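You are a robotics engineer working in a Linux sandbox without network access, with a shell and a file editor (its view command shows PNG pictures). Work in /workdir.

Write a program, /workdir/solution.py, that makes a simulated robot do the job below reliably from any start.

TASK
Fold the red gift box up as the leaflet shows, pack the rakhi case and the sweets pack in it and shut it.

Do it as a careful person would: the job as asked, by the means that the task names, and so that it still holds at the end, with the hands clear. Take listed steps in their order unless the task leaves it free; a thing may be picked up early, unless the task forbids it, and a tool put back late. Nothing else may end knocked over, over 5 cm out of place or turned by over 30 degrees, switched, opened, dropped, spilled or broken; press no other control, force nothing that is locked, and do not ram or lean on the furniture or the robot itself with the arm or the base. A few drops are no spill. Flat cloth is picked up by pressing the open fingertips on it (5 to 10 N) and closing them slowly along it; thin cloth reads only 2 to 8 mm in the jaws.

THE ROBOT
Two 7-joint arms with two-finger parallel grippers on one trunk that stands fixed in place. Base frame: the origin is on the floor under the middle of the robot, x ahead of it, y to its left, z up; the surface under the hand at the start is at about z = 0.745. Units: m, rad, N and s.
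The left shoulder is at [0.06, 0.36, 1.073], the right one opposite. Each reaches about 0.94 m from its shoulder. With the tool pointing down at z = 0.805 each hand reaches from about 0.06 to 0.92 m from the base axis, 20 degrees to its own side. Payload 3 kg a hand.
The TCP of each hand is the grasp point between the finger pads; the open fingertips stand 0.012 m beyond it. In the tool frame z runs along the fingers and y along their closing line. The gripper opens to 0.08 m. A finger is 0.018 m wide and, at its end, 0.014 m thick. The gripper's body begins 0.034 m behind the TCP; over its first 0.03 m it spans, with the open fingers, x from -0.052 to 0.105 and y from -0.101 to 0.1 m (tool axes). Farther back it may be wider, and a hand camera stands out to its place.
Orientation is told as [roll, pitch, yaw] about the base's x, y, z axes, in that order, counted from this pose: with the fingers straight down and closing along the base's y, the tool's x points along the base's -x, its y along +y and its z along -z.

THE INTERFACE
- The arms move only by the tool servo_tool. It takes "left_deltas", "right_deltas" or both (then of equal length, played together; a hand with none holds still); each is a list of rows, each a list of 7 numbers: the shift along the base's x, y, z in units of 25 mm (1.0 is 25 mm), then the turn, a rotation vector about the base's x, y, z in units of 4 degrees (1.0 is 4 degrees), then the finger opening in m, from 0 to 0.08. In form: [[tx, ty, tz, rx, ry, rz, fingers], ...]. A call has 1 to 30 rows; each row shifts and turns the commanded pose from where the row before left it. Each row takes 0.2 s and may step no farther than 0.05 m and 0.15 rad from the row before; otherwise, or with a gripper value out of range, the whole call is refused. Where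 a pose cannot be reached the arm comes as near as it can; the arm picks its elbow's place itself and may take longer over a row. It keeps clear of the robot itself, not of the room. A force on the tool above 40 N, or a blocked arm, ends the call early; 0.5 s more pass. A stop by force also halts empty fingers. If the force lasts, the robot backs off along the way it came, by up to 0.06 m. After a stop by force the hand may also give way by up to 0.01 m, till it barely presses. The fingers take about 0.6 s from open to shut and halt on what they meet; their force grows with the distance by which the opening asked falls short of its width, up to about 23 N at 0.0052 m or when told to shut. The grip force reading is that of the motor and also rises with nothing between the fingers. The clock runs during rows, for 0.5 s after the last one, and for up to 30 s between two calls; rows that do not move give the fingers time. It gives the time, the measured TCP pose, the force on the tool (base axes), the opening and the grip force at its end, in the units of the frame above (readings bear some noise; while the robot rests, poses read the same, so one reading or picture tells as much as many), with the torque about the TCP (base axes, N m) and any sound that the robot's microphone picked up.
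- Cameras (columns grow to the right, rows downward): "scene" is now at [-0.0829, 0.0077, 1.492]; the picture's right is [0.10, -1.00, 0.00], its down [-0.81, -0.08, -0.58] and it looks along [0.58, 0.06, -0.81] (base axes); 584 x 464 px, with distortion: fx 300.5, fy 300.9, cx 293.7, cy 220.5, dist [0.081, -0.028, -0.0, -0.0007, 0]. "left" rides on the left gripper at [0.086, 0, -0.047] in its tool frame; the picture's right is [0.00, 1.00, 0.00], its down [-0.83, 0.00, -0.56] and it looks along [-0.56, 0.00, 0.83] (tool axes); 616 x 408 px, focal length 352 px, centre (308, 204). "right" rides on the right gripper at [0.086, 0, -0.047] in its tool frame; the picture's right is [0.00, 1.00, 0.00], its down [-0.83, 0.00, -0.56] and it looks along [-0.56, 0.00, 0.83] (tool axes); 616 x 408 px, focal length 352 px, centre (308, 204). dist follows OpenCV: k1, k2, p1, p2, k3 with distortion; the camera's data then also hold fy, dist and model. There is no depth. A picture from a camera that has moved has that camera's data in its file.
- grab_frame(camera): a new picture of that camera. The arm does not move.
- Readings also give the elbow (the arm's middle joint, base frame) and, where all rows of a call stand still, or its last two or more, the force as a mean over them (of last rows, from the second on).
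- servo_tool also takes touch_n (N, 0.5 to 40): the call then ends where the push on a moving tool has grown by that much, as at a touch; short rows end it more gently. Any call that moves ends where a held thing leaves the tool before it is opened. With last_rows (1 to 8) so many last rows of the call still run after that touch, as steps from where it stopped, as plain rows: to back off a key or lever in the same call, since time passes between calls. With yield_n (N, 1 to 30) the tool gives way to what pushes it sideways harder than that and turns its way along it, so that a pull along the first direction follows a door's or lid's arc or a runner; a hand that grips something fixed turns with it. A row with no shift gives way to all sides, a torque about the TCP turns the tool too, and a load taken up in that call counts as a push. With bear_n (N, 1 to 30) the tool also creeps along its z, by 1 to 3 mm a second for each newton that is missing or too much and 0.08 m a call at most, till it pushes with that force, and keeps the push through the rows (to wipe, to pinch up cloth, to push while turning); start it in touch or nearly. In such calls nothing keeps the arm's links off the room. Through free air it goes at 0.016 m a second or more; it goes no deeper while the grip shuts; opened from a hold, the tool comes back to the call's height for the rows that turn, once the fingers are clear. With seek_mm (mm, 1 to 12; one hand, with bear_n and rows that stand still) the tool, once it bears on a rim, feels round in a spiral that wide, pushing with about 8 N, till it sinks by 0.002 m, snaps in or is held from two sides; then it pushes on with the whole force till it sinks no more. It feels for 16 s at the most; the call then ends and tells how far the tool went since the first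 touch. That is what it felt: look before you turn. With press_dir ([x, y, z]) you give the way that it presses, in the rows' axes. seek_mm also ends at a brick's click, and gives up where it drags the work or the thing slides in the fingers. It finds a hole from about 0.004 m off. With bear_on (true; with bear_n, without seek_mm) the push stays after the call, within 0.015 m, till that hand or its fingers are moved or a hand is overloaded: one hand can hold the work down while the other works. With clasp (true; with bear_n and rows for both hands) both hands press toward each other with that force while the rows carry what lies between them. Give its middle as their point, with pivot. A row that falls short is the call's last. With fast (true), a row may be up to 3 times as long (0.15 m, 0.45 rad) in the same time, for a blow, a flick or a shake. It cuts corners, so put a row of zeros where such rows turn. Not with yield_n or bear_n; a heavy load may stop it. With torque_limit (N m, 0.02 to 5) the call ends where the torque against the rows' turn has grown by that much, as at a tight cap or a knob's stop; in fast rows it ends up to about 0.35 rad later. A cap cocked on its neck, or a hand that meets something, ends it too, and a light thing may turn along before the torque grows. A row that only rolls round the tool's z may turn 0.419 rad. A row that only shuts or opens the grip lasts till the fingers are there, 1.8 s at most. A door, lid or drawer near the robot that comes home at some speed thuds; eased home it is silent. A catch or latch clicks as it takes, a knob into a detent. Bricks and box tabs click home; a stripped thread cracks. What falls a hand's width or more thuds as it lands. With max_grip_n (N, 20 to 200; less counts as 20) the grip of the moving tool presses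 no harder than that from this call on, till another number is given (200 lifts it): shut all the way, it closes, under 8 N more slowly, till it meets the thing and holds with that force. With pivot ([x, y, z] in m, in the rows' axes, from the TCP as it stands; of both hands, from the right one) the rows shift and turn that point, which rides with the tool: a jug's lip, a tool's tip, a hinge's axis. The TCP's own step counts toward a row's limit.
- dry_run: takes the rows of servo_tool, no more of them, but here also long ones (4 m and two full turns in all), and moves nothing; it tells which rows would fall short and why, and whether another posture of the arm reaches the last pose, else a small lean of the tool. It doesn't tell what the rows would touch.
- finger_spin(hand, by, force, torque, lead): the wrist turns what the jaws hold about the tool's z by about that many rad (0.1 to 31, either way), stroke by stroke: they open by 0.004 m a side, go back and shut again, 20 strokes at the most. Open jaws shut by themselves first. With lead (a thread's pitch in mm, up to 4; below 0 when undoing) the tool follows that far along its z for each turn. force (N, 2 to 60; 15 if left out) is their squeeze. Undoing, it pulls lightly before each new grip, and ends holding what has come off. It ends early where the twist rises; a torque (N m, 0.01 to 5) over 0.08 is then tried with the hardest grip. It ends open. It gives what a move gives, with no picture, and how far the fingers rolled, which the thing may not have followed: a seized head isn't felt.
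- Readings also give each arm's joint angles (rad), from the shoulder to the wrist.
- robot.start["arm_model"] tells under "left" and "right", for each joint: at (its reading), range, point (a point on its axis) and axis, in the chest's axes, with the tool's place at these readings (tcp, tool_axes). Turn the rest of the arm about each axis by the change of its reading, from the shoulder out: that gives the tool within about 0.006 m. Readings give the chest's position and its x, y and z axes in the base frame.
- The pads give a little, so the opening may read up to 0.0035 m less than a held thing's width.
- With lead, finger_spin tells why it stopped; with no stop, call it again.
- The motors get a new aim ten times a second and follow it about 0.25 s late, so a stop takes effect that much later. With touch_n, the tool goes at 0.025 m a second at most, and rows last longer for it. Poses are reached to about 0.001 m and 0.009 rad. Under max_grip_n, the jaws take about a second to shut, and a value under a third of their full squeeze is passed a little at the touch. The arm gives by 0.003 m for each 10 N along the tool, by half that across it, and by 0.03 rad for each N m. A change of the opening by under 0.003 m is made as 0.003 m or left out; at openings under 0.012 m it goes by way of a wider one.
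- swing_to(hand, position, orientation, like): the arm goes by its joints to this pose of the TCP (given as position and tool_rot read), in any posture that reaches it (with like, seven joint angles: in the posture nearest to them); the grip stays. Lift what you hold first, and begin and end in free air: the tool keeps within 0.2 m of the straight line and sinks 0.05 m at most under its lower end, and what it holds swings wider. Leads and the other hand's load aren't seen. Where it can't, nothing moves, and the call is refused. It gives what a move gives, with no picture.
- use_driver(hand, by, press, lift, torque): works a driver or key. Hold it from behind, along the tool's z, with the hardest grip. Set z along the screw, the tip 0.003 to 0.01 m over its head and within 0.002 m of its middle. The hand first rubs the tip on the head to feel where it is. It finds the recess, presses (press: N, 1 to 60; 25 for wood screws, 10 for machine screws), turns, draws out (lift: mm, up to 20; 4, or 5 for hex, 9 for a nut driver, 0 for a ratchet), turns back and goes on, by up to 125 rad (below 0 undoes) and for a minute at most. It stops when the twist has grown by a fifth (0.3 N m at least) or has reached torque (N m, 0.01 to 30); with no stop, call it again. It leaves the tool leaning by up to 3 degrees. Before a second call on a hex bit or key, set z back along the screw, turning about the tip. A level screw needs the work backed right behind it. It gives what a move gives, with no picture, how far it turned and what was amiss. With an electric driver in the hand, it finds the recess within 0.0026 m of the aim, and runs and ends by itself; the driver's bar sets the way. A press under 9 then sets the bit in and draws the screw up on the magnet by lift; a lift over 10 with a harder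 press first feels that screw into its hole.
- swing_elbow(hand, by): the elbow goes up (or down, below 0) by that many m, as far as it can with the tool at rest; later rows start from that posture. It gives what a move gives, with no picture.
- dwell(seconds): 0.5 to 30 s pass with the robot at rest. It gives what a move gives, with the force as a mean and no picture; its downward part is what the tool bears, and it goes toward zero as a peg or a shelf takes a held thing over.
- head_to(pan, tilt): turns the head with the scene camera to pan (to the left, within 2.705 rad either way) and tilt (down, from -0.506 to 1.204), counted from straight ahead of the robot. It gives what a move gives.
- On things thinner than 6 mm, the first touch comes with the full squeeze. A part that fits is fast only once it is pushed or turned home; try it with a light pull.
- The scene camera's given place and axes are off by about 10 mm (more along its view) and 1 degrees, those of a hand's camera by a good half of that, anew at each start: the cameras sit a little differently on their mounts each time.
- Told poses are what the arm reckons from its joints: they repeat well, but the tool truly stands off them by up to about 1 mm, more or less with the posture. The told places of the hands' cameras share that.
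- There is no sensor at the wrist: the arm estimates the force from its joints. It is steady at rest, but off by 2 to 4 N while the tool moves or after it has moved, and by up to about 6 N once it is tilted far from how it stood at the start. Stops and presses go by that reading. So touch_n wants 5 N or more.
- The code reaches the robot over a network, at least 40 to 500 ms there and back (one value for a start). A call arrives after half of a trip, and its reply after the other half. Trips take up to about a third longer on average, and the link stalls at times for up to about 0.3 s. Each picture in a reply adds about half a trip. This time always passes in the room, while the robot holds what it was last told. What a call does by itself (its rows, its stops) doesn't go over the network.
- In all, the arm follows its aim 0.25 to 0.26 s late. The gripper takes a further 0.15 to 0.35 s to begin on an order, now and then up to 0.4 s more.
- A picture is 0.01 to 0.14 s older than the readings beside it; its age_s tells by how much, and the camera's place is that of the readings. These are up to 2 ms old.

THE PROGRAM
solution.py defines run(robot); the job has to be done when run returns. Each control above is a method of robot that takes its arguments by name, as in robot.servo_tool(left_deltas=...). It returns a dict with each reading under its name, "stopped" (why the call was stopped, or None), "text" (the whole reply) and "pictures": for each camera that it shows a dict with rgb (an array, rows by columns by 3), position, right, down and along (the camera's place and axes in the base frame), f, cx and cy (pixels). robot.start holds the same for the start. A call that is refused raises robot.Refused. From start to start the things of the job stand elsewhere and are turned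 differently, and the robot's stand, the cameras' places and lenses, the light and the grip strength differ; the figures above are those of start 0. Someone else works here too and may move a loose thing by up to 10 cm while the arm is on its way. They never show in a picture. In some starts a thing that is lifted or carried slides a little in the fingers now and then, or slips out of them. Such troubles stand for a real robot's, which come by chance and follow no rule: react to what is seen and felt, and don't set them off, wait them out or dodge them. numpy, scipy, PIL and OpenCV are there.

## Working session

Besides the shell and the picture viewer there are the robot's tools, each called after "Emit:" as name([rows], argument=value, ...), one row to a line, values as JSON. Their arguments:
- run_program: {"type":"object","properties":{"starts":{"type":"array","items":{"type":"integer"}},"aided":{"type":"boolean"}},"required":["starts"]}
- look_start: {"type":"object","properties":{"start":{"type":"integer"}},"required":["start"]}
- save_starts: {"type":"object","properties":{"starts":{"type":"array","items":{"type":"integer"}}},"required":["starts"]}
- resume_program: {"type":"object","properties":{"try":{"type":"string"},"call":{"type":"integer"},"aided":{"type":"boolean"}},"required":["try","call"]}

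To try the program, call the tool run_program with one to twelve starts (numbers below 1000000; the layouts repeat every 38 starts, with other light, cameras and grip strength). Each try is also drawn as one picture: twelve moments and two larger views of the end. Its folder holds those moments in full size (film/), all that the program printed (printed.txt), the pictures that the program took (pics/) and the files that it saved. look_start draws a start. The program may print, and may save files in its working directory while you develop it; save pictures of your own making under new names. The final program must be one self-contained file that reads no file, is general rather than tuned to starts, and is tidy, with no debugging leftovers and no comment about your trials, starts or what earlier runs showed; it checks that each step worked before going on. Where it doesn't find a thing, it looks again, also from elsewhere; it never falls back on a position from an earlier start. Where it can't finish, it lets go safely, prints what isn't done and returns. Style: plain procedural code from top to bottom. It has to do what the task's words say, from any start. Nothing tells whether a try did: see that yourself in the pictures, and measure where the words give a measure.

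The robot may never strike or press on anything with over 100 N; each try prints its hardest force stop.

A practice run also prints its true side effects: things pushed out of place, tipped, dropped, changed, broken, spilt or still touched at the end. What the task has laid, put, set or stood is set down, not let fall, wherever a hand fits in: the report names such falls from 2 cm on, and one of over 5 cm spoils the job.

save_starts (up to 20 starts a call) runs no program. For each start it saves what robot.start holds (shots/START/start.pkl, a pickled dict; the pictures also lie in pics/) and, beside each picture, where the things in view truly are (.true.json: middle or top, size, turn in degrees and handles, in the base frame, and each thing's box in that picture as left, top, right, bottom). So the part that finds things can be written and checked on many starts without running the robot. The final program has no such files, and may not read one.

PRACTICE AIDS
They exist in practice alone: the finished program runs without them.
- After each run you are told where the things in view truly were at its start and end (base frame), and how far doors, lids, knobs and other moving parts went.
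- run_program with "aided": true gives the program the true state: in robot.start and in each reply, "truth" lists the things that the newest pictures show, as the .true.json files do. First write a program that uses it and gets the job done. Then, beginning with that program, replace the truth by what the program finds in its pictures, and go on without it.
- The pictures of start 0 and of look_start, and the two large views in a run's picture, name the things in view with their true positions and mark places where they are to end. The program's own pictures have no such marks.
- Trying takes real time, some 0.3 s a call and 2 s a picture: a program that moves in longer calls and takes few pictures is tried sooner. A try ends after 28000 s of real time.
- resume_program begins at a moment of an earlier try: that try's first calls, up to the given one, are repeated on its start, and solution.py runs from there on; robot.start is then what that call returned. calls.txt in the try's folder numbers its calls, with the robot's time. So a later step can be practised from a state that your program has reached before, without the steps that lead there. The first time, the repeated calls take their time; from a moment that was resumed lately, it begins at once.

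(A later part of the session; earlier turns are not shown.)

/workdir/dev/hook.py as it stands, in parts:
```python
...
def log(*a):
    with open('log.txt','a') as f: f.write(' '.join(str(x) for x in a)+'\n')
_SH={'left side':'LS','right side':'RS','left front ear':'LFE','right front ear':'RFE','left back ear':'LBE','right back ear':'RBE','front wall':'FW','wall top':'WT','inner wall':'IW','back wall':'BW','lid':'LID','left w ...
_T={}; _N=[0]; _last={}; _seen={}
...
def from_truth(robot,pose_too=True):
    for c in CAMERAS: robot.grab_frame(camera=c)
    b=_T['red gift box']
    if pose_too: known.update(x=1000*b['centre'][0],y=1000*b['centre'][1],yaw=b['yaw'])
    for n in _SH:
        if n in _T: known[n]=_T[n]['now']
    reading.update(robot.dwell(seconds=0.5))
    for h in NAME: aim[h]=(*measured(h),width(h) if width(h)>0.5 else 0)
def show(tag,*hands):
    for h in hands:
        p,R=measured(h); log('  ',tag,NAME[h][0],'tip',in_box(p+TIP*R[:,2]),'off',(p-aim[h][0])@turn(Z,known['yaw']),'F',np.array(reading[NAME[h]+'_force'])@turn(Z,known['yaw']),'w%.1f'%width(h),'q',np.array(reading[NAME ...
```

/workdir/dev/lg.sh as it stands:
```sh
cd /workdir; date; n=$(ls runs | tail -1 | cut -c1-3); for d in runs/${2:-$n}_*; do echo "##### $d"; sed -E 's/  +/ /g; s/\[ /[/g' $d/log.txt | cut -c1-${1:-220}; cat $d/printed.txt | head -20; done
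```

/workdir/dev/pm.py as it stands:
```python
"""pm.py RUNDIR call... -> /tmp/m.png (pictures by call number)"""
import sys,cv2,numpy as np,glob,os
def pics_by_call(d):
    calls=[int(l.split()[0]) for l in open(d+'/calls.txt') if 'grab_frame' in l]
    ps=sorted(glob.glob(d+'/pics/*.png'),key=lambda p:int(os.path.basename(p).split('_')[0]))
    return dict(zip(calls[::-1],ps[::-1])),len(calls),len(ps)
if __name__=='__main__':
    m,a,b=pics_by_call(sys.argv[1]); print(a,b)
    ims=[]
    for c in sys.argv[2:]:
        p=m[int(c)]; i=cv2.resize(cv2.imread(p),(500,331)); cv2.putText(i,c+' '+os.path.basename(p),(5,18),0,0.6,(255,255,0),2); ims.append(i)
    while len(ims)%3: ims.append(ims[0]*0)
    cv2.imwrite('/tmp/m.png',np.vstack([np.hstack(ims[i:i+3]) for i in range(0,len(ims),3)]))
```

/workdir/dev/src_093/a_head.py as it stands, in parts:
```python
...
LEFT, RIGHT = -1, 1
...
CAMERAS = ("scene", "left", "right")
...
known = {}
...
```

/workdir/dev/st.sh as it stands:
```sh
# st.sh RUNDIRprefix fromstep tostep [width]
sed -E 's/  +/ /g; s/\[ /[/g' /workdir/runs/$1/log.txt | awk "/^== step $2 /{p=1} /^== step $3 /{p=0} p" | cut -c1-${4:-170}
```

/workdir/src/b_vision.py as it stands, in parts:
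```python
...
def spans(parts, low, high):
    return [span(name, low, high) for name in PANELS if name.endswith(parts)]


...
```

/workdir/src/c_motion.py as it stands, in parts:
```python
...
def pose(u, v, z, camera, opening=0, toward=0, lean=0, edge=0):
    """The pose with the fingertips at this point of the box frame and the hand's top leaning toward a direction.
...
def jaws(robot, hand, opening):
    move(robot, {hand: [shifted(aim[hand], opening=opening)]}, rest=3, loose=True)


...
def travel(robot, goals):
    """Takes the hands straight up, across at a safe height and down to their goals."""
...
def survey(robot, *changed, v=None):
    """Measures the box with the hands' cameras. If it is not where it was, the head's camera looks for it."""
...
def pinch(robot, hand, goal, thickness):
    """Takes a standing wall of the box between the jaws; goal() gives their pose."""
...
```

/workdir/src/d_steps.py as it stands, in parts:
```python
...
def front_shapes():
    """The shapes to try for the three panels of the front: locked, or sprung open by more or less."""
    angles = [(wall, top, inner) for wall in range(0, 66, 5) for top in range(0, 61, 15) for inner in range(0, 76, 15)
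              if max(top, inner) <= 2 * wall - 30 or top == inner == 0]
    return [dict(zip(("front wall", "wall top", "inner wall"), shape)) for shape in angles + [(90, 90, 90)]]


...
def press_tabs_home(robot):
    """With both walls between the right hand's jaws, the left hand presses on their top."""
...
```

```bash
cd /workdir; ls runs/094_start48; sed -n 255,460p runs/094_start48/calls.txt | cut -c1-170
```

```text
calls.txt
film
film.png
pics
printed.txt
solution.py
255 482.5 s servo_tool
256 484.3 s servo_tool
257 489.1 s servo_tool
258 490.5 s servo_tool
259 491.9 s servo_tool
260 493.9 s servo_tool
261 495.3 s servo_tool
262 497.1 s servo_tool
263 498.8 s servo_tool
264 500.2 s servo_tool
265 502.4 s servo_tool
266 502.5 s grab_frame
267 502.7 s grab_frame
268 506.0 s servo_tool
269 506.1 s grab_frame
270 507.7 s servo_tool
271 509.1 s servo_tool
272 510.5 s servo_tool
273 511.9 s servo_tool
274 515.0 s servo_tool
275 515.2 s grab_frame
276 516.7 s servo_tool
277 523.3 s servo_tool
278 528.7 s servo_tool
279 530.7 s servo_tool
280 531.9 s servo_tool
281 533.1 s servo_tool
282 534.4 s servo_tool
283 536.1 s servo_tool
284 537.8 s servo_tool
285 539.4 s servo_tool
286 541.4 s servo_tool
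287 544.6 s servo_tool
288 546.0 s servo_tool
289 547.2 s servo_tool
290 548.4 s servo_tool
291 550.2 s servo_tool
292 552.9 s servo_tool
293 554.3 s servo_tool
294 555.5 s servo_tool
295 557.3 s servo_tool
296 558.7 s servo_tool
297 560.3 s servo_tool
298 561.9 s servo_tool
299 566.4 s servo_tool
300 570.0 s swing_to
301 571.6 s swing_to
302 571.7 s grab_frame
303 571.9 s grab_frame
304 575.1 s servo_tool
305 575.3 s grab_frame
306 576.6 s servo_tool
307 578.6 s servo_tool
308 579.6 s servo_tool
309 581.4 s servo_tool
310 582.8 s servo_tool
311 585.2 s servo_tool
312 587.0 s servo_tool
313 588.2 s servo_tool
314 589.4 s servo_tool
315 590.6 s servo_tool
316 592.4 s servo_tool
317 594.3 s servo_tool
318 595.7 s servo_tool
319 596.9 s servo_tool
320 598.7 s servo_tool
321 600.1 s servo_tool
322 601.7 s servo_tool
323 603.3 s servo_tool
324 607.5 s servo_tool
325 611.1 s swing_to
326 611.2 s grab_frame
327 611.3 s grab_frame
328 614.7 s servo_tool
329 614.8 s grab_frame
330 616.1 s servo_tool
331 618.1 s servo_tool
332 619.1 s servo_tool
333 621.0 s servo_tool
334 622.4 s servo_tool
335 624.7 s servo_tool
336 626.5 s servo_tool
337 627.8 s servo_tool
338 629.0 s servo_tool
339 630.2 s servo_tool
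340 632.0 s servo_tool
341 633.8 s servo_tool
342 635.2 s servo_tool
343 636.4 s servo_tool
344 638.2 s servo_tool
345 639.6 s servo_tool
346 641.2 s servo_tool
347 642.8 s servo_tool
348 647.0 s servo_tool
349 650.7 s swing_to
350 650.9 s grab_frame
351 651.0 s grab_frame
352 654.3 s servo_tool
353 654.4 s grab_frame
354 655.7 s servo_tool
355 657.9 s servo_tool
356 658.9 s servo_tool
357 660.7 s servo_tool
358 662.9 s servo_tool
359 664.7 s servo_tool
360 666.1 s servo_tool
361 668.9 s servo_tool
362 669.0 s grab_frame
363 669.2 s grab_frame
364 672.4 s servo_tool
365 672.5 s grab_frame
366 672.7 s grab_frame
367 672.9 s grab_frame
368 675.7 s servo_tool
369 675.9 s grab_frame
370 676.0 s grab_frame
371 679.5 s servo_tool
372 679.6 s grab_frame
373 679.8 s grab_frame
374 680.0 s grab_frame
375 683.1 s servo_tool
376 683.2 s grab_frame
377 683.4 s grab_frame
378 686.9 s servo_tool
379 687.0 s grab_frame
380 687.2 s grab_frame
381 687.3 s grab_frame
382 689.6 s servo_tool
383 691.2 s servo_tool
384 692.6 s servo_tool
385 694.9 s servo_tool
386 695.0 s grab_frame
387 695.1 s grab_frame
388 699.1 s servo_tool
389 699.2 s grab_frame
390 699.4 s grab_frame
391 699.5 s grab_frame
392 702.3 s servo_tool
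393 702.5 s grab_frame
394 702.6 s grab_frame
395 706.7 s servo_tool
396 706.8 s grab_frame
397 707.0 s grab_frame
398 707.1 s grab_frame
399 710.4 s servo_tool
400 710.5 s grab_frame
401 710.7 s grab_frame
402 714.7 s servo_tool
403 714.8 s grab_frame
404 715.0 s grab_frame
405 715.1 s grab_frame
406 717.7 s servo_tool
407 719.3 s servo_tool
408 720.7 s servo_tool
409 722.9 s servo_tool
410 723.0 s grab_frame
411 723.2 s grab_frame
412 727.1 s servo_tool
413 727.2 s grab_frame
414 727.4 s grab_frame
415 727.6 s grab_frame
416 730.4 s servo_tool
417 730.5 s grab_frame
418 730.7 s grab_frame
419 734.5 s servo_tool
420 734.6 s grab_frame
421 734.8 s grab_frame
422 735.0 s grab_frame
423 738.1 s servo_tool
424 738.2 s grab_frame
425 738.4 s grab_frame
426 742.1 s servo_tool
427 742.2 s grab_frame
428 742.4 s grab_frame
429 742.5 s grab_frame
430 744.9 s servo_tool
431 746.5 s servo_tool
432 747.9 s servo_tool
433 750.1 s servo_tool
434 750.2 s grab_frame
435 750.4 s grab_frame
436 754.1 s servo_tool
437 754.3 s grab_frame
438 754.4 s grab_frame
439 754.6 s grab_frame
440 757.4 s servo_tool
441 757.5 s grab_frame
442 757.7 s grab_frame
443 761.4 s servo_tool
444 761.5 s grab_frame
445 761.7 s grab_frame
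446 761.9 s grab_frame
447 765.1 s servo_tool
448 765.2 s grab_frame
449 765.4 s grab_frame
450 769.3 s servo_tool
451 769.5 s grab_frame
452 770.8 s servo_tool
453 772.8 s servo_tool
454 774.8 s servo_tool
455 776.5 s servo_tool
456 779.5 s servo_tool
```

View /workdir/runs/094_start48/film.png

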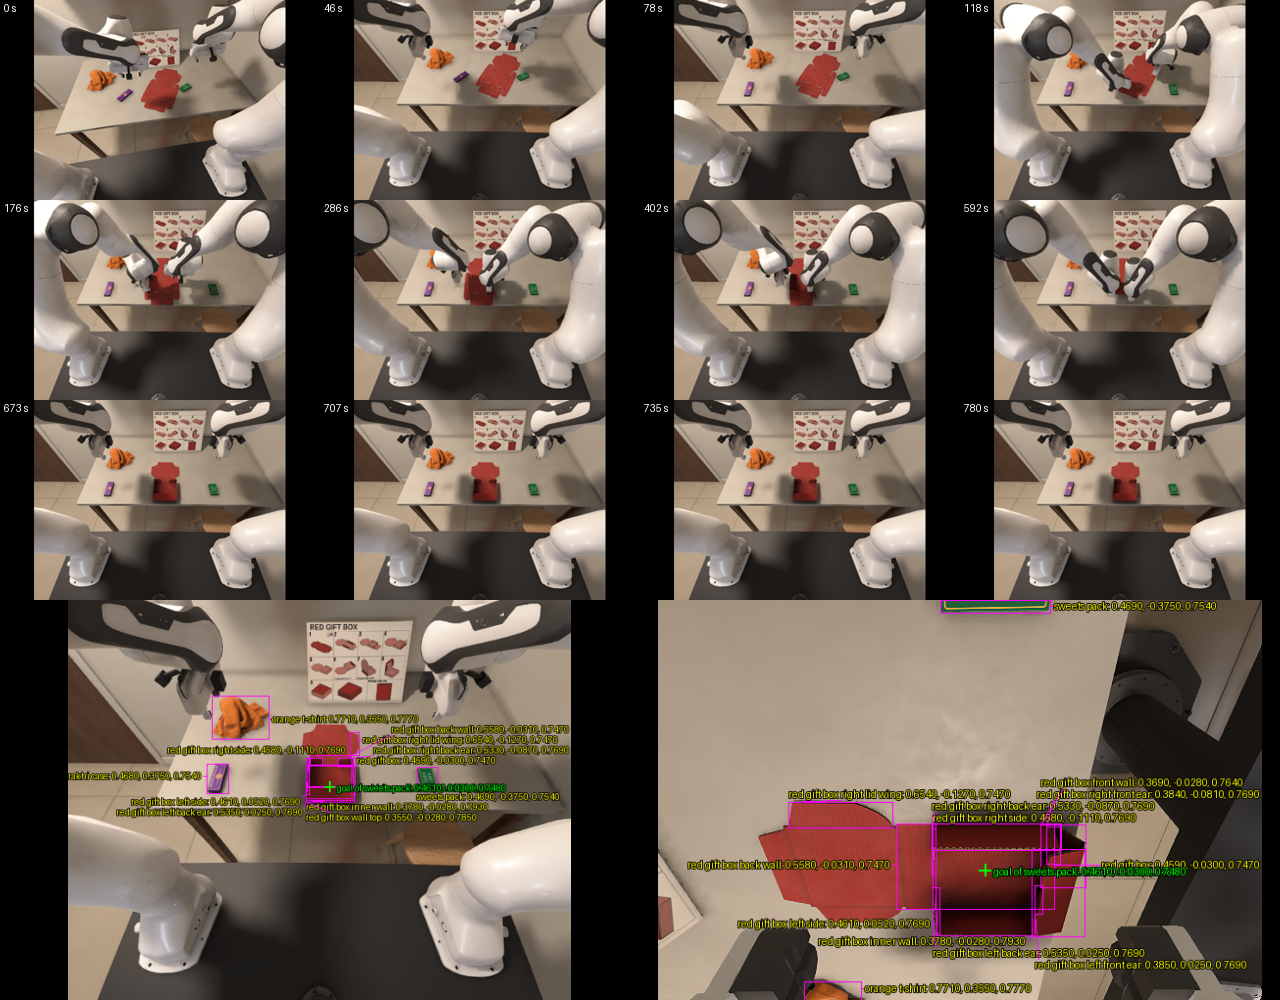

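```bash
cd /workdir && cat dev/hook.py | head -120; python3 dev/mk.py 0 8 x -v roll_over,press_tabs_home,roll_front,pin_lid,fold_on_lid
```

```text
# ======== dev hook
import time as _time, inspect as _ins
np.set_printoptions(suppress=True,precision=1,linewidth=200)
def log(*a):
    with open('log.txt','a') as f: f.write(' '.join(str(x) for x in a)+'\n')
_SH={'left side':'LS','right side':'RS','left front ear':'LFE','right front ear':'RFE','left back ear':'LBE','right back ear':'RBE','front wall':'FW','wall top':'WT','inner wall':'IW','back wall':'BW','lid':'LID','left wing':'LW','right wing':'RW','flap':'FL'}
_T={}; _N=[0]; _last={}; _seen={}
def _take(r):
    t=r.get('truth')
    if t is None: return
    for x in (t['things'] if isinstance(t,dict) else t):
        n=x['name'].replace('red gift box ','').replace('lid wing','wing').replace('lid flap','flap'); _T[n]=x; _seen[n]=_N[0]
class _Rb:
    def __init__(s,r): s.r=r; s.start=r.start; s.Refused=r.Refused
    def __getattr__(s,n):
        def f(**k):
            r=getattr(s.r,n)(**k); _N[0]+=1; _take(r)
            if n not in ('grab_frame','dry_run'):
                if r.get('stopped'): log('   STOP #%d'%_N[0],_who(),r['stopped'][:80],*[np.round(r[h+'_joint angles'],2).tolist() for h in ('left','right')])
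                for l in r['text'].split('\n'):
                    if l.split(':')[0] not in s.start and not any(w in l for w in ('mean','still pressing','stops so far','joints allow','stopped in row','hardest press')): log('   NOTE #%d'%_N[0],_who(),l[:200],*([np.round(r[h+'_joint angles'],2).tolist() for h in ('left','right')] if 'leant' in l else []))
            return r
        return f
def _who(): return '<'.join([f.function for f in _ins.stack(0) if (not f.function.startswith('_') or f.function=='_exp') and f.function not in ('f','move','run','<module>','<lambda>','<listcomp>')][:2])
def _true():
    ch=[]
    for n,s in _SH.items():
        if n in _T and abs(_T[n]['now']-_last.get(n,0))>1.5: ch.append('%s=%.0f'%(s,_T[n]['now'])); _last[n]=_T[n]['now']
    return ' '.join(ch)
def _perr():
    b=_T.get('red gift box')
    if not b: return ''
    c=panel_frames(known)[1][0]
    return 'box(%.0f,%.0f,%.0f) err(%.1f,%.1f,%.1f)'%(known['x'],known['y'],known['yaw'],c[0]-1000*b['centre'][0],c[1]-1000*b['centre'][1],wrapped(known['yaw']-b['yaw']))+(' TILT%d'%b['tilt'] if b['tilt'] else '')
_move=move
def move(robot,paths,**k):
    try: return _move(robot,paths,**k)
    finally:
        w=_who()
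        w=w.replace('glide<','')
        if w.split('<')[0] in VERBOSE and not w.startswith('travel'):
            o=''
            for h in paths:
                p,R=measured(h); o+=' %s%s F%s w%.1f'%(NAME[h][0],in_box(p+TIP*R[:,2]),np.array(reading[NAME[h]+'_force'])@turn(Z,known['yaw']),width(h))
            log('  #%d'%_N[0],w.split('<')[0],o,_true())
def _elb(h):
    e=1000*np.array(reading[NAME[h]+'_elbow']); p,R=measured(h); d=(p-207*R[:,2])[:2]-(60,-360*h); d/=np.linalg.norm(d)
    return -h*(d[0]*(e[1]+360*h)-d[1]*(e[0]-60))
_travel=travel
def travel(robot,goals):
    try: return _travel(robot,goals)
    finally:
        if 'travel' in VERBOSE or max(abs(_elb(h)) for h in goals)>110: log('  #%d elbow'%_N[0],_who(),' '.join('%s out=%.0f q=%s'%(NAME[h][0],_elb(h),np.array(reading[NAME[h]+'_joint angles'])) for h in goals))
_settle=settle_elbow
def settle_elbow(robot,hand):
    q=np.array(reading[NAME[hand]+'_joint angles']); t=reading['time_s']; a=aim[hand][0]; _settle(robot,hand)
    if 'settle' in VERBOSE and t!=reading['time_s']: log('  #%d settle'%_N[0],NAME[hand],q,np.array(reading[NAME[hand]+'_joint angles']),'%.1fs'%(reading['time_s']-t),aim[hand][0]-a)
_locate=locate
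def locate(views,state,changed):
    t=_time.time(); r,st=_locate(views,state,changed); changed=[c for x in changed for c in x[0]]; keep=dict(known); known.update(st)
    log('#%d t=%.0f'%(_N[0],reading['time_s']),_who().split('<')[-1],'ok=%.2f'%r,_perr(),' '.join('%s=%.0f'%(s,known[n])+('/%.0f'%_T[n]['now'] if n in _T and _N[0]-_seen[n]<3 else '') for n,s in _SH.items() if n in changed or (n in _T and _N[0]-_seen[n]<3 and abs(_T[n]['now']-known[n])>7)),'%.1fs'%(_time.time()-t)); known.update(keep); return r,st
_glance=glance
def glance(robot,hand,*a,**k):
    b=np.array([known[x] for x in POSE]); _glance(robot,hand,*a,**k); d=np.array([known[x] for x in POSE])-b
    if abs(d).max()>1.2 or 'glance' in VERBOSE: log('  #%d glance'%_N[0],NAME[hand],d,_perr())
_find_pack=find_pack
def find_pack(view,name,*a,**k):
    p=_find_pack(view,name,*a,**k); t=_T.get(name)
    if p is None or 'pack' in VERBOSE: log('  #%d pack'%_N[0],view['name'],name,p,(p[:2]-1000*np.array(t['centre'][:2])) if t and p is not None else '')
    return p
_flp=find_leaning_pack
def find_leaning_pack(views,name):
    p=_flp(views,name); t=_T.get(name); log('  #%d leaning'%_N[0],p,t and (t['centre'],t['yaw'],t.get('tilt'))); return p
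_run=run
_recover=recover
def recover(robot,step,shapes):
    if FAILS[0]>=MAXFAIL: raise SystemExit
    try: return _recover(robot,step.fn,shapes)
    except Exception as e: log('FAIL in recover #%d'%_N[0],repr(e)[:200]); FAILS[0]+=1; raise
FAILS=[0]
def run(robot):
    rb=_Rb(robot); _take(robot.start); all_steps=list(STEPS); begun=set()
    def wrap(i,fn):
        def _g(r):
            if RESUME and i==FIRST and i not in begun:
                known.update({'locked':FIRST>5,**RESUME[0]}); white.update({k:np.array(v) for k,v in RESUME[1].items()}); aim.update({h:(np.array(a[0]),np.array(a[1]),a[2]) for h,a in RESUME[2].items()}); _N[0]=RESUME[3]
            begun.add(i)
            log('== step',i,fn.__name__,'t=%.0f call=%d'%(reading['time_s'],_N[0]),_true())
            with open('states.txt','a') as f: f.write(repr((i,({k:(None if v is None else float(v)) for k,v in known.items()},{k:v.tolist() for k,v in white.items()},{h:(a[0].tolist(),a[1].tolist(),float(a[2])) for h,a in aim.items()},_N[0])))+'\n')
            if i>LAST: raise SystemExit
            try: return fn(r)
            except Exception as e: log('FAIL #%d'%_N[0],repr(e)[:200]); FAILS[0]+=1; raise
        _g.fn=fn
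        return _g
    STEPS[:]=[(n,wrap(i,f),sh) for i,(n,f,sh) in enumerate(all_steps+[('end',lambda r:None,[])])][FIRST:]
    try:
        if 'left_position' not in robot.start: rb.start=robot.dwell(seconds=0.5)
        _run(rb)
    except SystemExit: pass
    log('END t=%.0f'%reading['time_s'],_perr(),' '.join('%s=%.0f'%(s,_T[n]['now']) for n,s in _SH.items() if n in _T),'edge',known.get('edge'))

def from_truth(robot,pose_too=True):
    for c in CAMERAS: robot.grab_frame(camera=c)
    b=_T['red gift box']
    if pose_too: known.update(x=1000*b['centre'][0],y=1000*b['centre'][1],yaw=b['yaw'])
    for n in _SH:
        if n in _T: known[n]=_T[n]['now']
    reading.update(robot.dwell(seconds=0.5))
    for h in NAME: aim[h]=(*measured(h),width(h) if width(h)>0.5 else 0)
def show(tag,*hands):
    for h in hands:
        p,R=measured(h); log('  ',tag,NAME[h][0],'tip',in_box(p+TIP*R[:,2]),'off',(p-aim[h][0])@turn(Z,known['yaw']),'F',np.array(reading[NAME[h]+'_force'])@turn(Z,known['yaw']),'w%.1f'%width(h),'q',np.array(reading[NAME[h]+'_joint angles']),_true())
```

Emit:
run_program(starts=[48,39], aided=true)

```text
start 48: the program crashed; ended at 536 s after 281 calls; force stops 0; side effects: post box front is still touched; post box inner is still touched; picture: runs/095_start48/film.png
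truly, at the start (base frame, m): red gift box middle [0.578, -0.122, 0.746], turned -117.0 degrees; rakhi case middle [0.588, 0.157, 0.754], turned 135.0 degrees; red gift box inside top [0.58, -0.123, 0.748], turned -117.0 degrees; sweets pack middle [0.593, -0.324, 0.754], turned -61.0 degrees; red gift box left front ear middle [0.534, 0.017, 0.746], turned to -0.0 degrees (shut 90.0, open 0.0); red gift box inner wall middle [0.444, -0.054, 0.746], turned to 0.0 degrees (shut 90.0, open 0.0); red gift box wall top middle [0.467, -0.065, 0.746], turned to -0.0 degrees (shut 90.0, open 0.0); red gift box right back ear middle [0.62, -0.259, 0.746], turned to 0.0 degrees (shut 90.0, open 0.0); red gift box front wall middle [0.49, -0.077, 0.746], turned to -0.0 degrees (shut 90.0, open 0.0); red gift box right lid wing middle [0.711, -0.294, 0.746], turned to 0.0 degrees (shut 90.0, open 0.0); red gift box left side middle [0.625, -0.029, 0.746], turned to 0.0 degrees (shut 90.0, open 0.0); red gift box right side middle [0.531, -0.215, 0.746], turned to 0.0 degrees (shut 90.0, open 0.0); red gift box right front ear middle [0.441, -0.169, 0.746], turned to -0.0 degrees (shut 90.0, open 0.0); red gift box back wall middle [0.667, -0.167, 0.746], turned to -0.0 degrees (shut 90.0, open 0.0); red gift box lid middle [0.751, -0.209, 0.746], turned to 0.0 degrees (shut 90.0, open 0.0); red gift box left back ear middle [0.713, -0.073, 0.746], turned to 0.0 degrees (shut 90.0, open 0.0)
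truly, at the end (base frame, m): red gift box middle [0.511, -0.004, 0.747], turned -91.0 degrees; rakhi case middle [0.468, 0.375, 0.754], turned 180.0 degrees; red gift box inside top [0.513, -0.004, 0.748], turned -91.0 degrees; sweets pack middle [0.47, -0.375, 0.754], turned -180.0 degrees; red gift box right front ear middle [0.437, -0.056, 0.77], turned to 89.6 degrees (shut 90.0, open 0.0); red gift box left back ear middle [0.587, 0.052, 0.769], turned to 85.0 degrees (shut 90.0, open 0.0); red gift box front wall middle [0.434, -0.003, 0.77], turned to 89.5 degrees (shut 90.0, open 0.0); red gift box inner wall middle [0.442, -0.003, 0.772], turned to 105.3 degrees (shut 90.0, open 0.0); red gift box back wall middle [0.61, -0.005, 0.747], turned to 0.2 degrees (shut 90.0, open 0.0); red gift box wall top middle [0.437, -0.003, 0.793], turned to 70.9 degrees (shut 90.0, open 0.0); red gift box right side middle [0.51, -0.085, 0.77], turned to 90.2 degrees (shut 90.0, open 0.0); red gift box left side middle [0.512, 0.078, 0.77], turned to 89.1 degrees (shut 90.0, open 0.0); red gift box right back ear middle [0.585, -0.061, 0.769], turned to 87.7 degrees (shut 90.0, open 0.0); red gift box left lid wing middle [0.708, 0.088, 0.747], turned to 1.3 degrees (shut 90.0, open 0.0); red gift box lid middle [0.704, -0.006, 0.746], turned to 0.1 degrees (shut 90.0, open 0.0); red gift box right lid wing middle [0.706, -0.1, 0.747], turned to 1.2 degrees (shut 90.0, open 0.0)
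truly, parts that move: red gift box left front ear turns from 90 (shut) to 0 (open) degrees: -0 at the start, -29.9 to 149.2 on the way, 89.6 at the end; red gift box inner wall turns from 90 (shut) to 0 (open) degrees: 0 at the start, -0.3 to 105.3 on the way, 105.3 at the end; red gift box wall top turns from 90 (shut) to 0 (open) degrees: -0 at the start, -0 to 98.4 on the way, 70.9 at the end; red gift box right back ear turns from 90 (shut) to 0 (open) degrees: 0 at the start, -43.9 to 157.5 on the way, 87.7 at the end; red gift box front wall turns from 90 (shut) to 0 (open) degrees: -0 at the start, -0 to 90.6 on the way, 89.5 at the end; red gift box right lid wing turns from 90 (shut) to 0 (open) degrees: 0 at the start, 0 to 1.6 on the way, 1.2 at the end; red gift box left side turns from 90 (shut) to 0 (open) degrees: 0 at the start, 0 to 147.1 on the way, 89.1 at the end; red gift box right side turns from 90 (shut) to 0 (open) degrees: 0 at the start, 0 to 150.4 on the way, 90.2 at the end
Traceback (most recent call last):
  File "solution.py", line 1577, in run
    _run(rb)
    ~~~~^^^^
  File "solution.py", line 1464, in run
    step(robot)
    ~~~~^^^^^^^
  File "solution.py", line 1570, in _g
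    try: return fn(r)
                ~~^^^
  File "solution.py", line 1094, in roll_front
    roll_over(robot)
    ~~~~~~~~~^^^^^^^
  File "solution.py", line 1060, in roll_over
    lift_off(robot, LEFT)
    ~~~~~~~~^^^^^^^^^^^^^
  File "solution.py", line 625, in lift_off
    move(robot, {hand: [shifted(start, z=8)]}, step=4)
    ~~~~^^^^^^^^^^^^^^^^^^^^^^^^^^^^^^^^^^^^^^^^^^^^^^
  File "solution.py", line 1516, in move
    try: return _move(robot,paths,**k)
                ~~~~~^^^^^^^^^^^^^^^^^
  File "solution.py", line 541, in move
    return move(robot, paths, step, swing, rest, touch)
TypeError: move() takes 2 positional arguments but 6 were given

start 39: the program ran to its end; ended at 813 s after 440 calls; force stops 0; side effects: none; picture: runs/095_start39/film.png
truly, at the start (base frame, m): red gift box middle [0.516, -0.057, 0.746], turned -136.0 degrees; rakhi case middle [0.429, 0.203, 0.754], turned -127.0 degrees; red gift box inside top [0.517, -0.058, 0.748], turned -136.0 degrees; sweets pack middle [0.459, -0.337, 0.754], turned 35.0 degrees; red gift box right back ear middle [0.51, -0.2, 0.746], turned to 0.0 degrees (shut 90.0, open 0.0); red gift box right lid wing middle [0.586, -0.263, 0.746], turned to 0.0 degrees (shut 90.0, open 0.0); red gift box right side middle [0.441, -0.13, 0.746], turned to 0.0 degrees (shut 90.0, open 0.0); red gift box back wall middle [0.585, -0.128, 0.746], turned to -0.0 degrees (shut 90.0, open 0.0); red gift box lid middle [0.651, -0.195, 0.746], turned to 0.0 degrees (shut 90.0, open 0.0); red gift box left side middle [0.59, 0.016, 0.746], turned to 0.0 degrees (shut 90.0, open 0.0); red gift box left front ear middle [0.519, 0.089, 0.746], turned to -0.0 degrees (shut 90.0, open 0.0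); red gift box right front ear middle [0.37, -0.057, 0.746], turned to -0.0 degrees (shut 90.0, open 0.0); orange t-shirt middle [0.671, 0.355, 0.777], its own corners (two of the hem, then the upper outer ends) [[0.592, 0.35, 0.746], [0.664, 0.358, 0.746], [0.72, 0.256, 0.746], [0.616, 0.432, 0.746]], the middle of its top edge [0.755, 0.332, 0.75], 20% lying open; red gift box lid flap middle [0.713, -0.259, 0.746], turned to 0.0 degrees (shut 90.0, open 0.0); red gift box left back ear middle [0.659, -0.054, 0.746], turned to 0.0 degrees (shut 90.0, open 0.0); gift box leaflet middle [0.912, -0.031, 0.878], turned -89.0 degrees
truly, at the end (base frame, m): red gift box middle [0.41, -0.003, 0.788], turned -90.0 degrees; rakhi case middle [0.439, 0.374, 0.754], turned 0.0 degrees; red gift box inside top [0.413, -0.003, 0.788], turned -90.0 degrees; sweets pack middle [0.439, -0.375, 0.754], turned 0.0 degrees; red gift box left side middle [0.423, 0.079, 0.807], turned to 89.0 degrees (shut 90.0, open 0.0); red gift box right side middle [0.422, -0.084, 0.807], turned to 89.9 degrees (shut 90.0, open 0.0); red gift box right lid wing middle [0.594, -0.079, 0.764], turned to 96.1 degrees (shut 90.0, open 0.0); red gift box left lid wing middle [0.595, 0.071, 0.764], turned to 95.1 degrees (shut 90.0, open 0.0); red gift box left back ear middle [0.487, 0.053, 0.766], turned to 84.4 degrees (shut 90.0, open 0.0); red gift box right back ear middle [0.485, -0.059, 0.766], turned to 86.3 degrees (shut 90.0, open 0.0); red gift box wall top middle [0.373, -0.002, 0.866], turned to 83.0 degrees (shut 90.0, open 0.0); red gift box inner wall middle [0.365, -0.002, 0.846], turned to 96.0 degrees (shut 90.0, open 0.0); red gift box front wall middle [0.358, -0.002, 0.849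], turned to 89.4 degrees (shut 90.0, open 0.0); red gift box lid middle [0.591, -0.004, 0.747], turned to -0.0 degrees (shut 90.0, open 0.0); red gift box back wall middle [0.497, -0.003, 0.747], turned to 32.9 degrees (shut 90.0, open 0.0); red gift box lid flap middle [0.68, -0.005, 0.751], turned to 12.9 degrees (shut 90.0, open 0.0)
truly, parts that move: red gift box right back ear turns from 90 (shut) to 0 (open) degrees: 0 at the start, -38.8 to 155.5 on the way, 86.3 at the end; red gift box right lid wing turns from 90 (shut) to 0 (open) degrees: 0 at the start, 0 to 162.2 on the way, 96.1 at the end; red gift box right side turns from 90 (shut) to 0 (open) degrees: 0 at the start, 0 to 149.2 on the way, 89.9 at the end; red gift box back wall turns from 90 (shut) to 0 (open) degrees: -0 at the start, -1.3 to 85.8 on the way, 32.9 at the end; red gift box lid turns from 90 (shut) to 0 (open) degrees: 0 at the start, -0.4 to 2.5 on the way, -0 at the end; red gift box left side turns from 90 (shut) to 0 (open) degrees: 0 at the start, 0 to 146.9 on the way, 89 at the end; red gift box left front ear turns from 90 (shut) to 0 (open) degrees: -0 at the start, -29.1 to 150.6 on the way, 89.6 at the end; red gift box right front ear turns from 90 (shut) to 0 (open) degrees: -0 at the start, -38.9 to 150.5 on the way, 89.6 at the end
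```

```bash
cd /workdir && sed -i 's/^def move(robot,paths,\*\*k):/def move(robot,paths,*a,**k):/; s/try: return _move(robot,paths,\*\*k)/try: return _move(robot,paths,*a,**k)/' dev/hook.py && grep -n "_move" dev/hook.py; bash dev/st.sh 095_start48 5 6 200; echo; bash dev/st.sh 095_start39 5 6 200; echo; bash dev/st.sh 095_start39 8 9 200
```

```text
37:_move=move
39:    try: return _move(robot,paths,*a,**k)
== step 5 roll_front t=461 call=240 LFE=83 RFE=85 LBE=85 RBE=88
#263 t=499 survey ok=0.86 box(512,-4,-91) err(0.5,-0.0,-0.5) FW=13/14 WT=1/1 IW=1/0 1.0s
 #272 roll_over r[61.1 -222.3 21.4] F[-0.9 -0.2 1.2] w39.9 FW=14
 #274 roll_over r[58.5 -72.1 29. ] F[0.6 2.4 4.7] w40.2 LS=90 LFE=92 RFE=93 FW=91 WT=98 IW=40
 #275 roll_over r[58.1 -70.1 9.8] F[1.1 2.2 2.4] w40.2 LFE=90 RFE=91 IW=56
 #276 roll_over r[57.8 -68. 8. ] F[0.1 2.2 2.6] w34.5 
 #277 roll_over r[58.3 -65.6 8. ] F[0.2 2.4 3.9] w28.8 IW=59
 #278 roll_over r[58.1 -67. 8.2] F[-1.5 5.3 3. ] w23.8 FW=89 WT=94 IW=65
 #279 roll_over r[57.9 -70.7 8.9] F[-1.1 2.4 3.1] w16.9 WT=76 IW=93
 #280 roll_over r[58. -72.2 9.1] F[0.1 5. 2.5] w13.9 WT=72 IW=101
 STOP #281 lift_off<roll_over stopped in row 5 (right hand): the held thing left the tool; the commanded pose [0.34, 0.68, 0.16, 1.99, 0.23, 0.39, -1.32] [0.24, 0.49, 0.34, 2.4, -0.52, 0.32, -0.52]
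FAIL #281 TypeError('move() takes 2 positional arguments but 6 were given')

== step 5 roll_front t=452 call=241 LFE=84 RFE=84 LBE=85 RBE=87
#264 t=488 survey ok=0.86 box(486,1,-91) err(1.2,-0.0,0.0) FW=13/13 WT=1/1 IW=1/1 1.0s
 #273 roll_over r[60.6 -222.5 21.8] F[1.3 -0.6 1.5] w40.1 FW=13
 #275 roll_over r[60.1 -71.9 28.6] F[2.3 0.9 6.3] w40.6 LS=91 RS=91 LFE=93 RFE=92 FW=91 WT=98 IW=41
 #276 roll_over r[60.1 -70. 9.2] F[1.3 -0.6 3.5] w40.3 LFE=91 RFE=91 IW=57
 #277 roll_over r[60.7 -67.5 8. ] F[1.6 -0.7 2.9] w34.8 
 #278 roll_over r[60.5 -65.3 7.9] F[0.8 -0.6 2.5] w28.3 IW=59
 #279 roll_over r[60. -66.6 8. ] F[0.5 1.7 1.5] w24.7 FW=89 WT=96 IW=63
 #280 roll_over r[60. -69.2 8.7] F[1.9 1.1 3.9] w19.4 WT=82 IW=83
 #281 roll_over r[60.3 -72.5 8. ] F[0.1 0.4 4.2] w13.2 LS=89 WT=70 IW=104
 #284 press_tabs_home l[-58.3 -72.1 61.5] F[-1.2 -0.9 1.3] w0.0 
 #285 press_tabs_home l[-58.1 -72. 50.4] F[-1.4 -2. 1.1] w0.0 
 NOTE #289 jaws<press_tabs_home heard: click, click
#300 t=554 survey ok=0.89 box(486,2,-91) err(2.5,0.7,0.3) LS=90/89 RS=90/90 FW=88/89 WT=90/88 IW=90/91 1.0s

== step 8 fold_wings t=728 call=399 BW=35
 #403 pin_lid l[-49.8 164.1 115.7] F[-0.9 -0.5 2.1] w59.8 
 #404 pin_lid l[-50.2 199.8 3.1] F[-1.3 -1.4 2.7] w59.8 BW=33
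 #415 fold_on_lid l[-50.2 196.3 7.3] F[-1.1 -1.1 -0.2] w59.8 RW=96
 #416 fold_on_lid l[-49.8 196.5 107.2] F[-1.5 -1.2 1.4] w59.8 
#420 t=772 survey ok=0.88 box(402,-3,-90) err(1.1,0.2,-0.2) TILT33 BW=33 LID=0/-0 RW=96/96 0.4s
 #423 pin_lid r[50.5 197.5 30.8] F[0.8 -0.9 2.2] w60.0 
 #424 pin_lid r[49.6 200.7 3.3] F[0.8 -0.6 2.1] w60.0 
 #435 fold_on_lid r[50. 197.3 7.4] F[1.5 -0.4 1.6] w60.0 LW=95
 #436 fold_on_lid r[50.8 197.1 107.3] F[2.6 -0.2 1.5] w60.0 
#440 t=813 survey ok=0.89 box(400,-3,-90) err(1.8,0.1,-0.3) TILT33 BW=33 LID=0/-0 LW=96/95 0.4s
```

```bash
cd /workdir && cat > dev/x1.py <<'EOF'

def _exp(robot):
    _N[0]=303
    from_truth(robot)
    log('truth',' '.join('%s=%.0f'%(s,_T[n]['now']) for n,s in _SH.items() if n in _T))
    known['clicks']=0
    survey(robot, front_shapes(), *spans("side", 65, 95), v=0)
    pinch(robot, RIGHT, lambda: pose(60, -73, 7, 0, 32), 9.7)
    show('pinched',RIGHT)
    jaws(robot, RIGHT, 12.5)
    travel(robot, {LEFT: pose(-80, -72, 150, 180)})
    press_tabs_home(robot)
    survey(robot, front_shapes(), *spans("side", 65, 95), v=0)
    raise SystemExit
EOF
python3 dev/mk.py 5 5 095_start48 -x x1.py -v roll_over,press_tabs_home,roll_front,press,jaws,pinch,release,lift_off; python3 dev/pm.py runs/094_start48 302 303 326 327 350 351
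```

```text
resume 095_start48 call 240
131 134
```

Emit:
resume_program(try="094_start48", call=303, aided=true)

```text
start 48: the program ran to its end; ended at 615 s after 31 calls; force stops 0; side effects: none; picture: runs/096_start48/film.png
truly, at the start (base frame, m): red gift box middle [0.578, -0.122, 0.746], turned -117.0 degrees; rakhi case middle [0.588, 0.157, 0.754], turned 135.0 degrees; red gift box inside top [0.58, -0.123, 0.748], turned -117.0 degrees; sweets pack middle [0.593, -0.324, 0.754], turned -61.0 degrees; red gift box left front ear middle [0.534, 0.017, 0.746], turned to -0.0 degrees (shut 90.0, open 0.0); red gift box inner wall middle [0.444, -0.054, 0.746], turned to 0.0 degrees (shut 90.0, open 0.0); red gift box wall top middle [0.467, -0.065, 0.746], turned to -0.0 degrees (shut 90.0, open 0.0); red gift box right back ear middle [0.62, -0.259, 0.746], turned to 0.0 degrees (shut 90.0, open 0.0); red gift box front wall middle [0.49, -0.077, 0.746], turned to -0.0 degrees (shut 90.0, open 0.0); red gift box right lid wing middle [0.711, -0.294, 0.746], turned to 0.0 degrees (shut 90.0, open 0.0); red gift box left side middle [0.625, -0.029, 0.746], turned to 0.0 degrees (shut 90.0, open 0.0); red gift box right side middle [0.531, -0.215, 0.746], turned to 0.0 degrees (shut 90.0, open 0.0); red gift box right front ear middle [0.441, -0.169, 0.746], turned to -0.0 degrees (shut 90.0, open 0.0); red gift box back wall middle [0.667, -0.167, 0.746], turned to -0.0 degrees (shut 90.0, open 0.0); red gift box lid middle [0.751, -0.209, 0.746], turned to 0.0 degrees (shut 90.0, open 0.0); red gift box left back ear middle [0.713, -0.073, 0.746], turned to 0.0 degrees (shut 90.0, open 0.0)
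truly, at the end (base frame, m): red gift box middle [0.506, -0.003, 0.747], turned -88.0 degrees; rakhi case middle [0.468, 0.375, 0.754], turned -180.0 degrees; red gift box inside top [0.507, -0.003, 0.748], turned -88.0 degrees; sweets pack middle [0.469, -0.375, 0.754], turned -180.0 degrees; red gift box left side middle [0.503, 0.078, 0.769], turned to 89.9 degrees (shut 90.0, open 0.0); red gift box right side middle [0.508, -0.084, 0.769], turned to 90.2 degrees (shut 90.0, open 0.0); red gift box left back ear middle [0.579, 0.055, 0.769], turned to 86.7 degrees (shut 90.0, open 0.0); red gift box right back ear middle [0.582, -0.057, 0.769], turned to 86.8 degrees (shut 90.0, open 0.0); red gift box wall top middle [0.432, -0.005, 0.792], turned to 88.4 degrees (shut 90.0, open 0.0); red gift box inner wall middle [0.436, -0.005, 0.77], turned to 90.6 degrees (shut 90.0, open 0.0); red gift box front wall middle [0.429, -0.005, 0.769], turned to 89.3 degrees (shut 90.0, open 0.0); red gift box back wall middle [0.605, 0.0, 0.747], turned to -0.1 degrees (shut 90.0, open 0.0); red gift box left lid wing middle [0.699, 0.096, 0.747], turned to 1.3 degrees (shut 90.0, open 0.0); red gift box right lid wing middle [0.704, -0.092, 0.747], turned to 1.2 degrees (shut 90.0, open 0.0); red gift box lid middle [0.699, 0.002, 0.746], turned to 0.1 degrees (shut 90.0, open 0.0); red gift box lid flap middle [0.788, 0.005, 0.747], turned to 0.4 degrees (shut 90.0, open 0.0)
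truly, parts that move: red gift box left front ear turns from 90 (shut) to 0 (open) degrees: -0 at the start, -39.7 to 148.6 on the way, 89.6 at the end; red gift box inner wall turns from 90 (shut) to 0 (open) degrees: 0 at the start, -0.3 to 110.2 on the way, 90.6 at the end; red gift box wall top turns from 90 (shut) to 0 (open) degrees: -0 at the start, -0 to 98.5 on the way, 88.4 at the end; red gift box right back ear turns from 90 (shut) to 0 (open) degrees: 0 at the start, -45.4 to 155.6 on the way, 86.8 at the end; red gift box front wall turns from 90 (shut) to 0 (open) degrees: -0 at the start, -0.2 to 90.6 on the way, 89.3 at the end; red gift box right lid wing turns from 90 (shut) to 0 (open) degrees: 0 at the start, 0 to 1.6 on the way, 1.2 at the end; red gift box left side turns from 90 (shut) to 0 (open) degrees: 0 at the start, 0 to 149.4 on the way, 89.9 at the end; red gift box right side turns from 90 (shut) to 0 (open) degrees: 0 at the start, 0 to 150.8 on the way, 90.2 at the end
```

View /tmp/m.png

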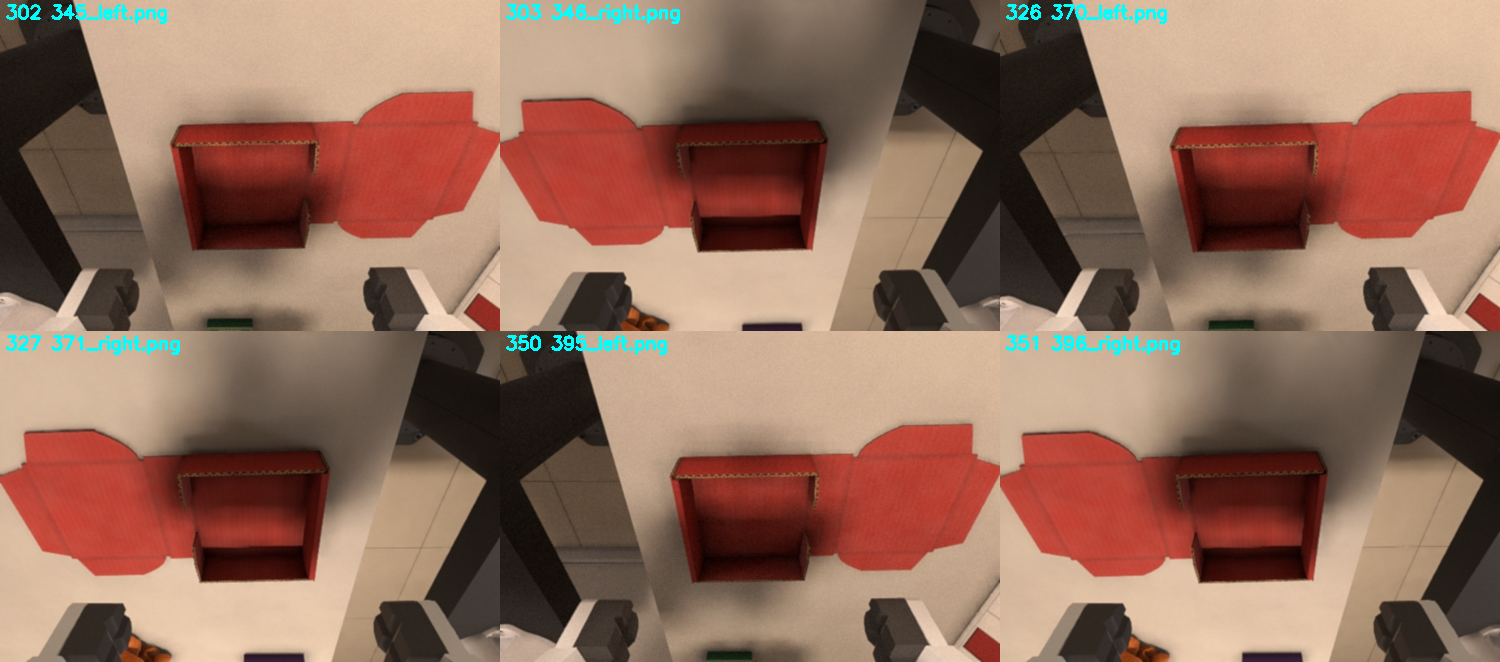

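```bash
cd /workdir && bash dev/lg.sh 200 | head -60
```

```text
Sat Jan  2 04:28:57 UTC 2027
##### runs/096_start48
== step 5 _exp t=572 call=240 LS=90 RS=90 LFE=90 RFE=90 LBE=87 RBE=87 FW=90 WT=70 IW=107
truth LS=90 RS=90 LFE=90 RFE=90 LBE=87 RBE=87 FW=90 WT=70 IW=107 BW=-0 LID=0 LW=1 RW=1 FL=0
#310 t=575 survey ok=0.90 box(508,-4,-89) err(1.4,-0.6,0.1) LS=91/90 RS=90/90 FW=89/90 WT=70/70 IW=107/107 1.1s
 #313 pinch r[59.5 -72.4 51.1] F[0.3 -0.6 -0.1] w32.3 
 #314 pinch r[60.6 -73.1 19.1] F[0.7 -0.1 -0.3] w32.3 
 #315 pinch r[60.9 -73. 6.8] F[1.1 2.1 -0.7] w32.3 
 #316 jaws r[60.9 -73. 6.8] F[0.8 2. -1. ] w9.2 IW=110
 pinched r tip [60.9 -73. 6.8] off [1. -0. -0.2] F [0.8 2. -1. ] w9.2 q [0.6 0.5 0.1 2.4 -0.1 0.3 -0.8] 
 #317 jaws r[61. -73.1 6.8] F[0.9 1.9 -1.2] w12.6 IW=105
 #319 press_tabs_home l[-58.8 -72.1 62.4] F[-0.6 1.1 1.9] w0.0 
 #320 press_tabs_home l[-56.8 -72. 50.3] F[-0.3 1.8 1.4] w0.0 
 #321 press l[-57. -72. 49.5] F[1.1 3.3 5.8] w0.0 
 #322 press l[-57. -71.9 49.2] F[-2.8 1.5 13.5] w0.0 
 #323 jaws r[60.9 -73.4 6.7] F[0.9 0.5 -2. ] w9.2 IW=109
 NOTE #324 jaws<press_tabs_home heard: click, click
 #324 jaws r[60.9 -73.5 6.7] F[0.6 0.9 -2. ] w14.3 WT=83 IW=96
 #325 press l[-56.8 -71.8 48.1] F[-1.4 3.9 14. ] w0.0 
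 #326 press l[-57. -72. 47.8] F[-3.1 4.3 20.2] w0.0 WT=88 IW=92
 #327 jaws r[61.1 -73.8 6.9] F[0.6 0.9 -2. ] w30.1 
 #328 release r[61.2 -73.5 67. ] F[1.1 0.8 -0.2] w30.1 
 #329 lift_off l[-56.8 -72.1 55.5] F[0. 1.5 -0.6] w0.0 
 #330 lift_off l[-56.4 -72.6 178.4] F[-1.3 1.7 -0.9] w0.0 
#334 t=615 survey ok=0.91 box(506,-4,-88) err(0.2,-0.6,-0.5) LS=91/90 RS=90/90 FW=89/89 WT=70/88 IW=107/91 1.1s
END t=615 box(506,-4,-88) err(0.2,-0.6,-0.5) LS=90 RS=90 LFE=90 RFE=90 LBE=87 RBE=87 FW=89 WT=88 IW=91 BW=-0 LID=0 LW=1 RW=1 FL=0 edge 349.0
```

```bash
cd /workdir && cat > dev/x1.py <<'EOF'

def _exp(robot):
    _N[0]=319
    from_truth(robot)
    log('truth',' '.join('%s=%.1f'%(s,_T[n]['now']) for n,s in _SH.items() if n in _T))
    show('start',LEFT,RIGHT)
    for c in CAMERAS: robot.grab_frame(camera=c)
    raise SystemExit
EOF
python3 dev/mk.py 5 5 095_start48 -x x1.py -v roll_over,press_tabs_home,roll_front,press,jaws,pinch,release,lift_off,_exp
```

```text
resume 095_start48 call 240
```

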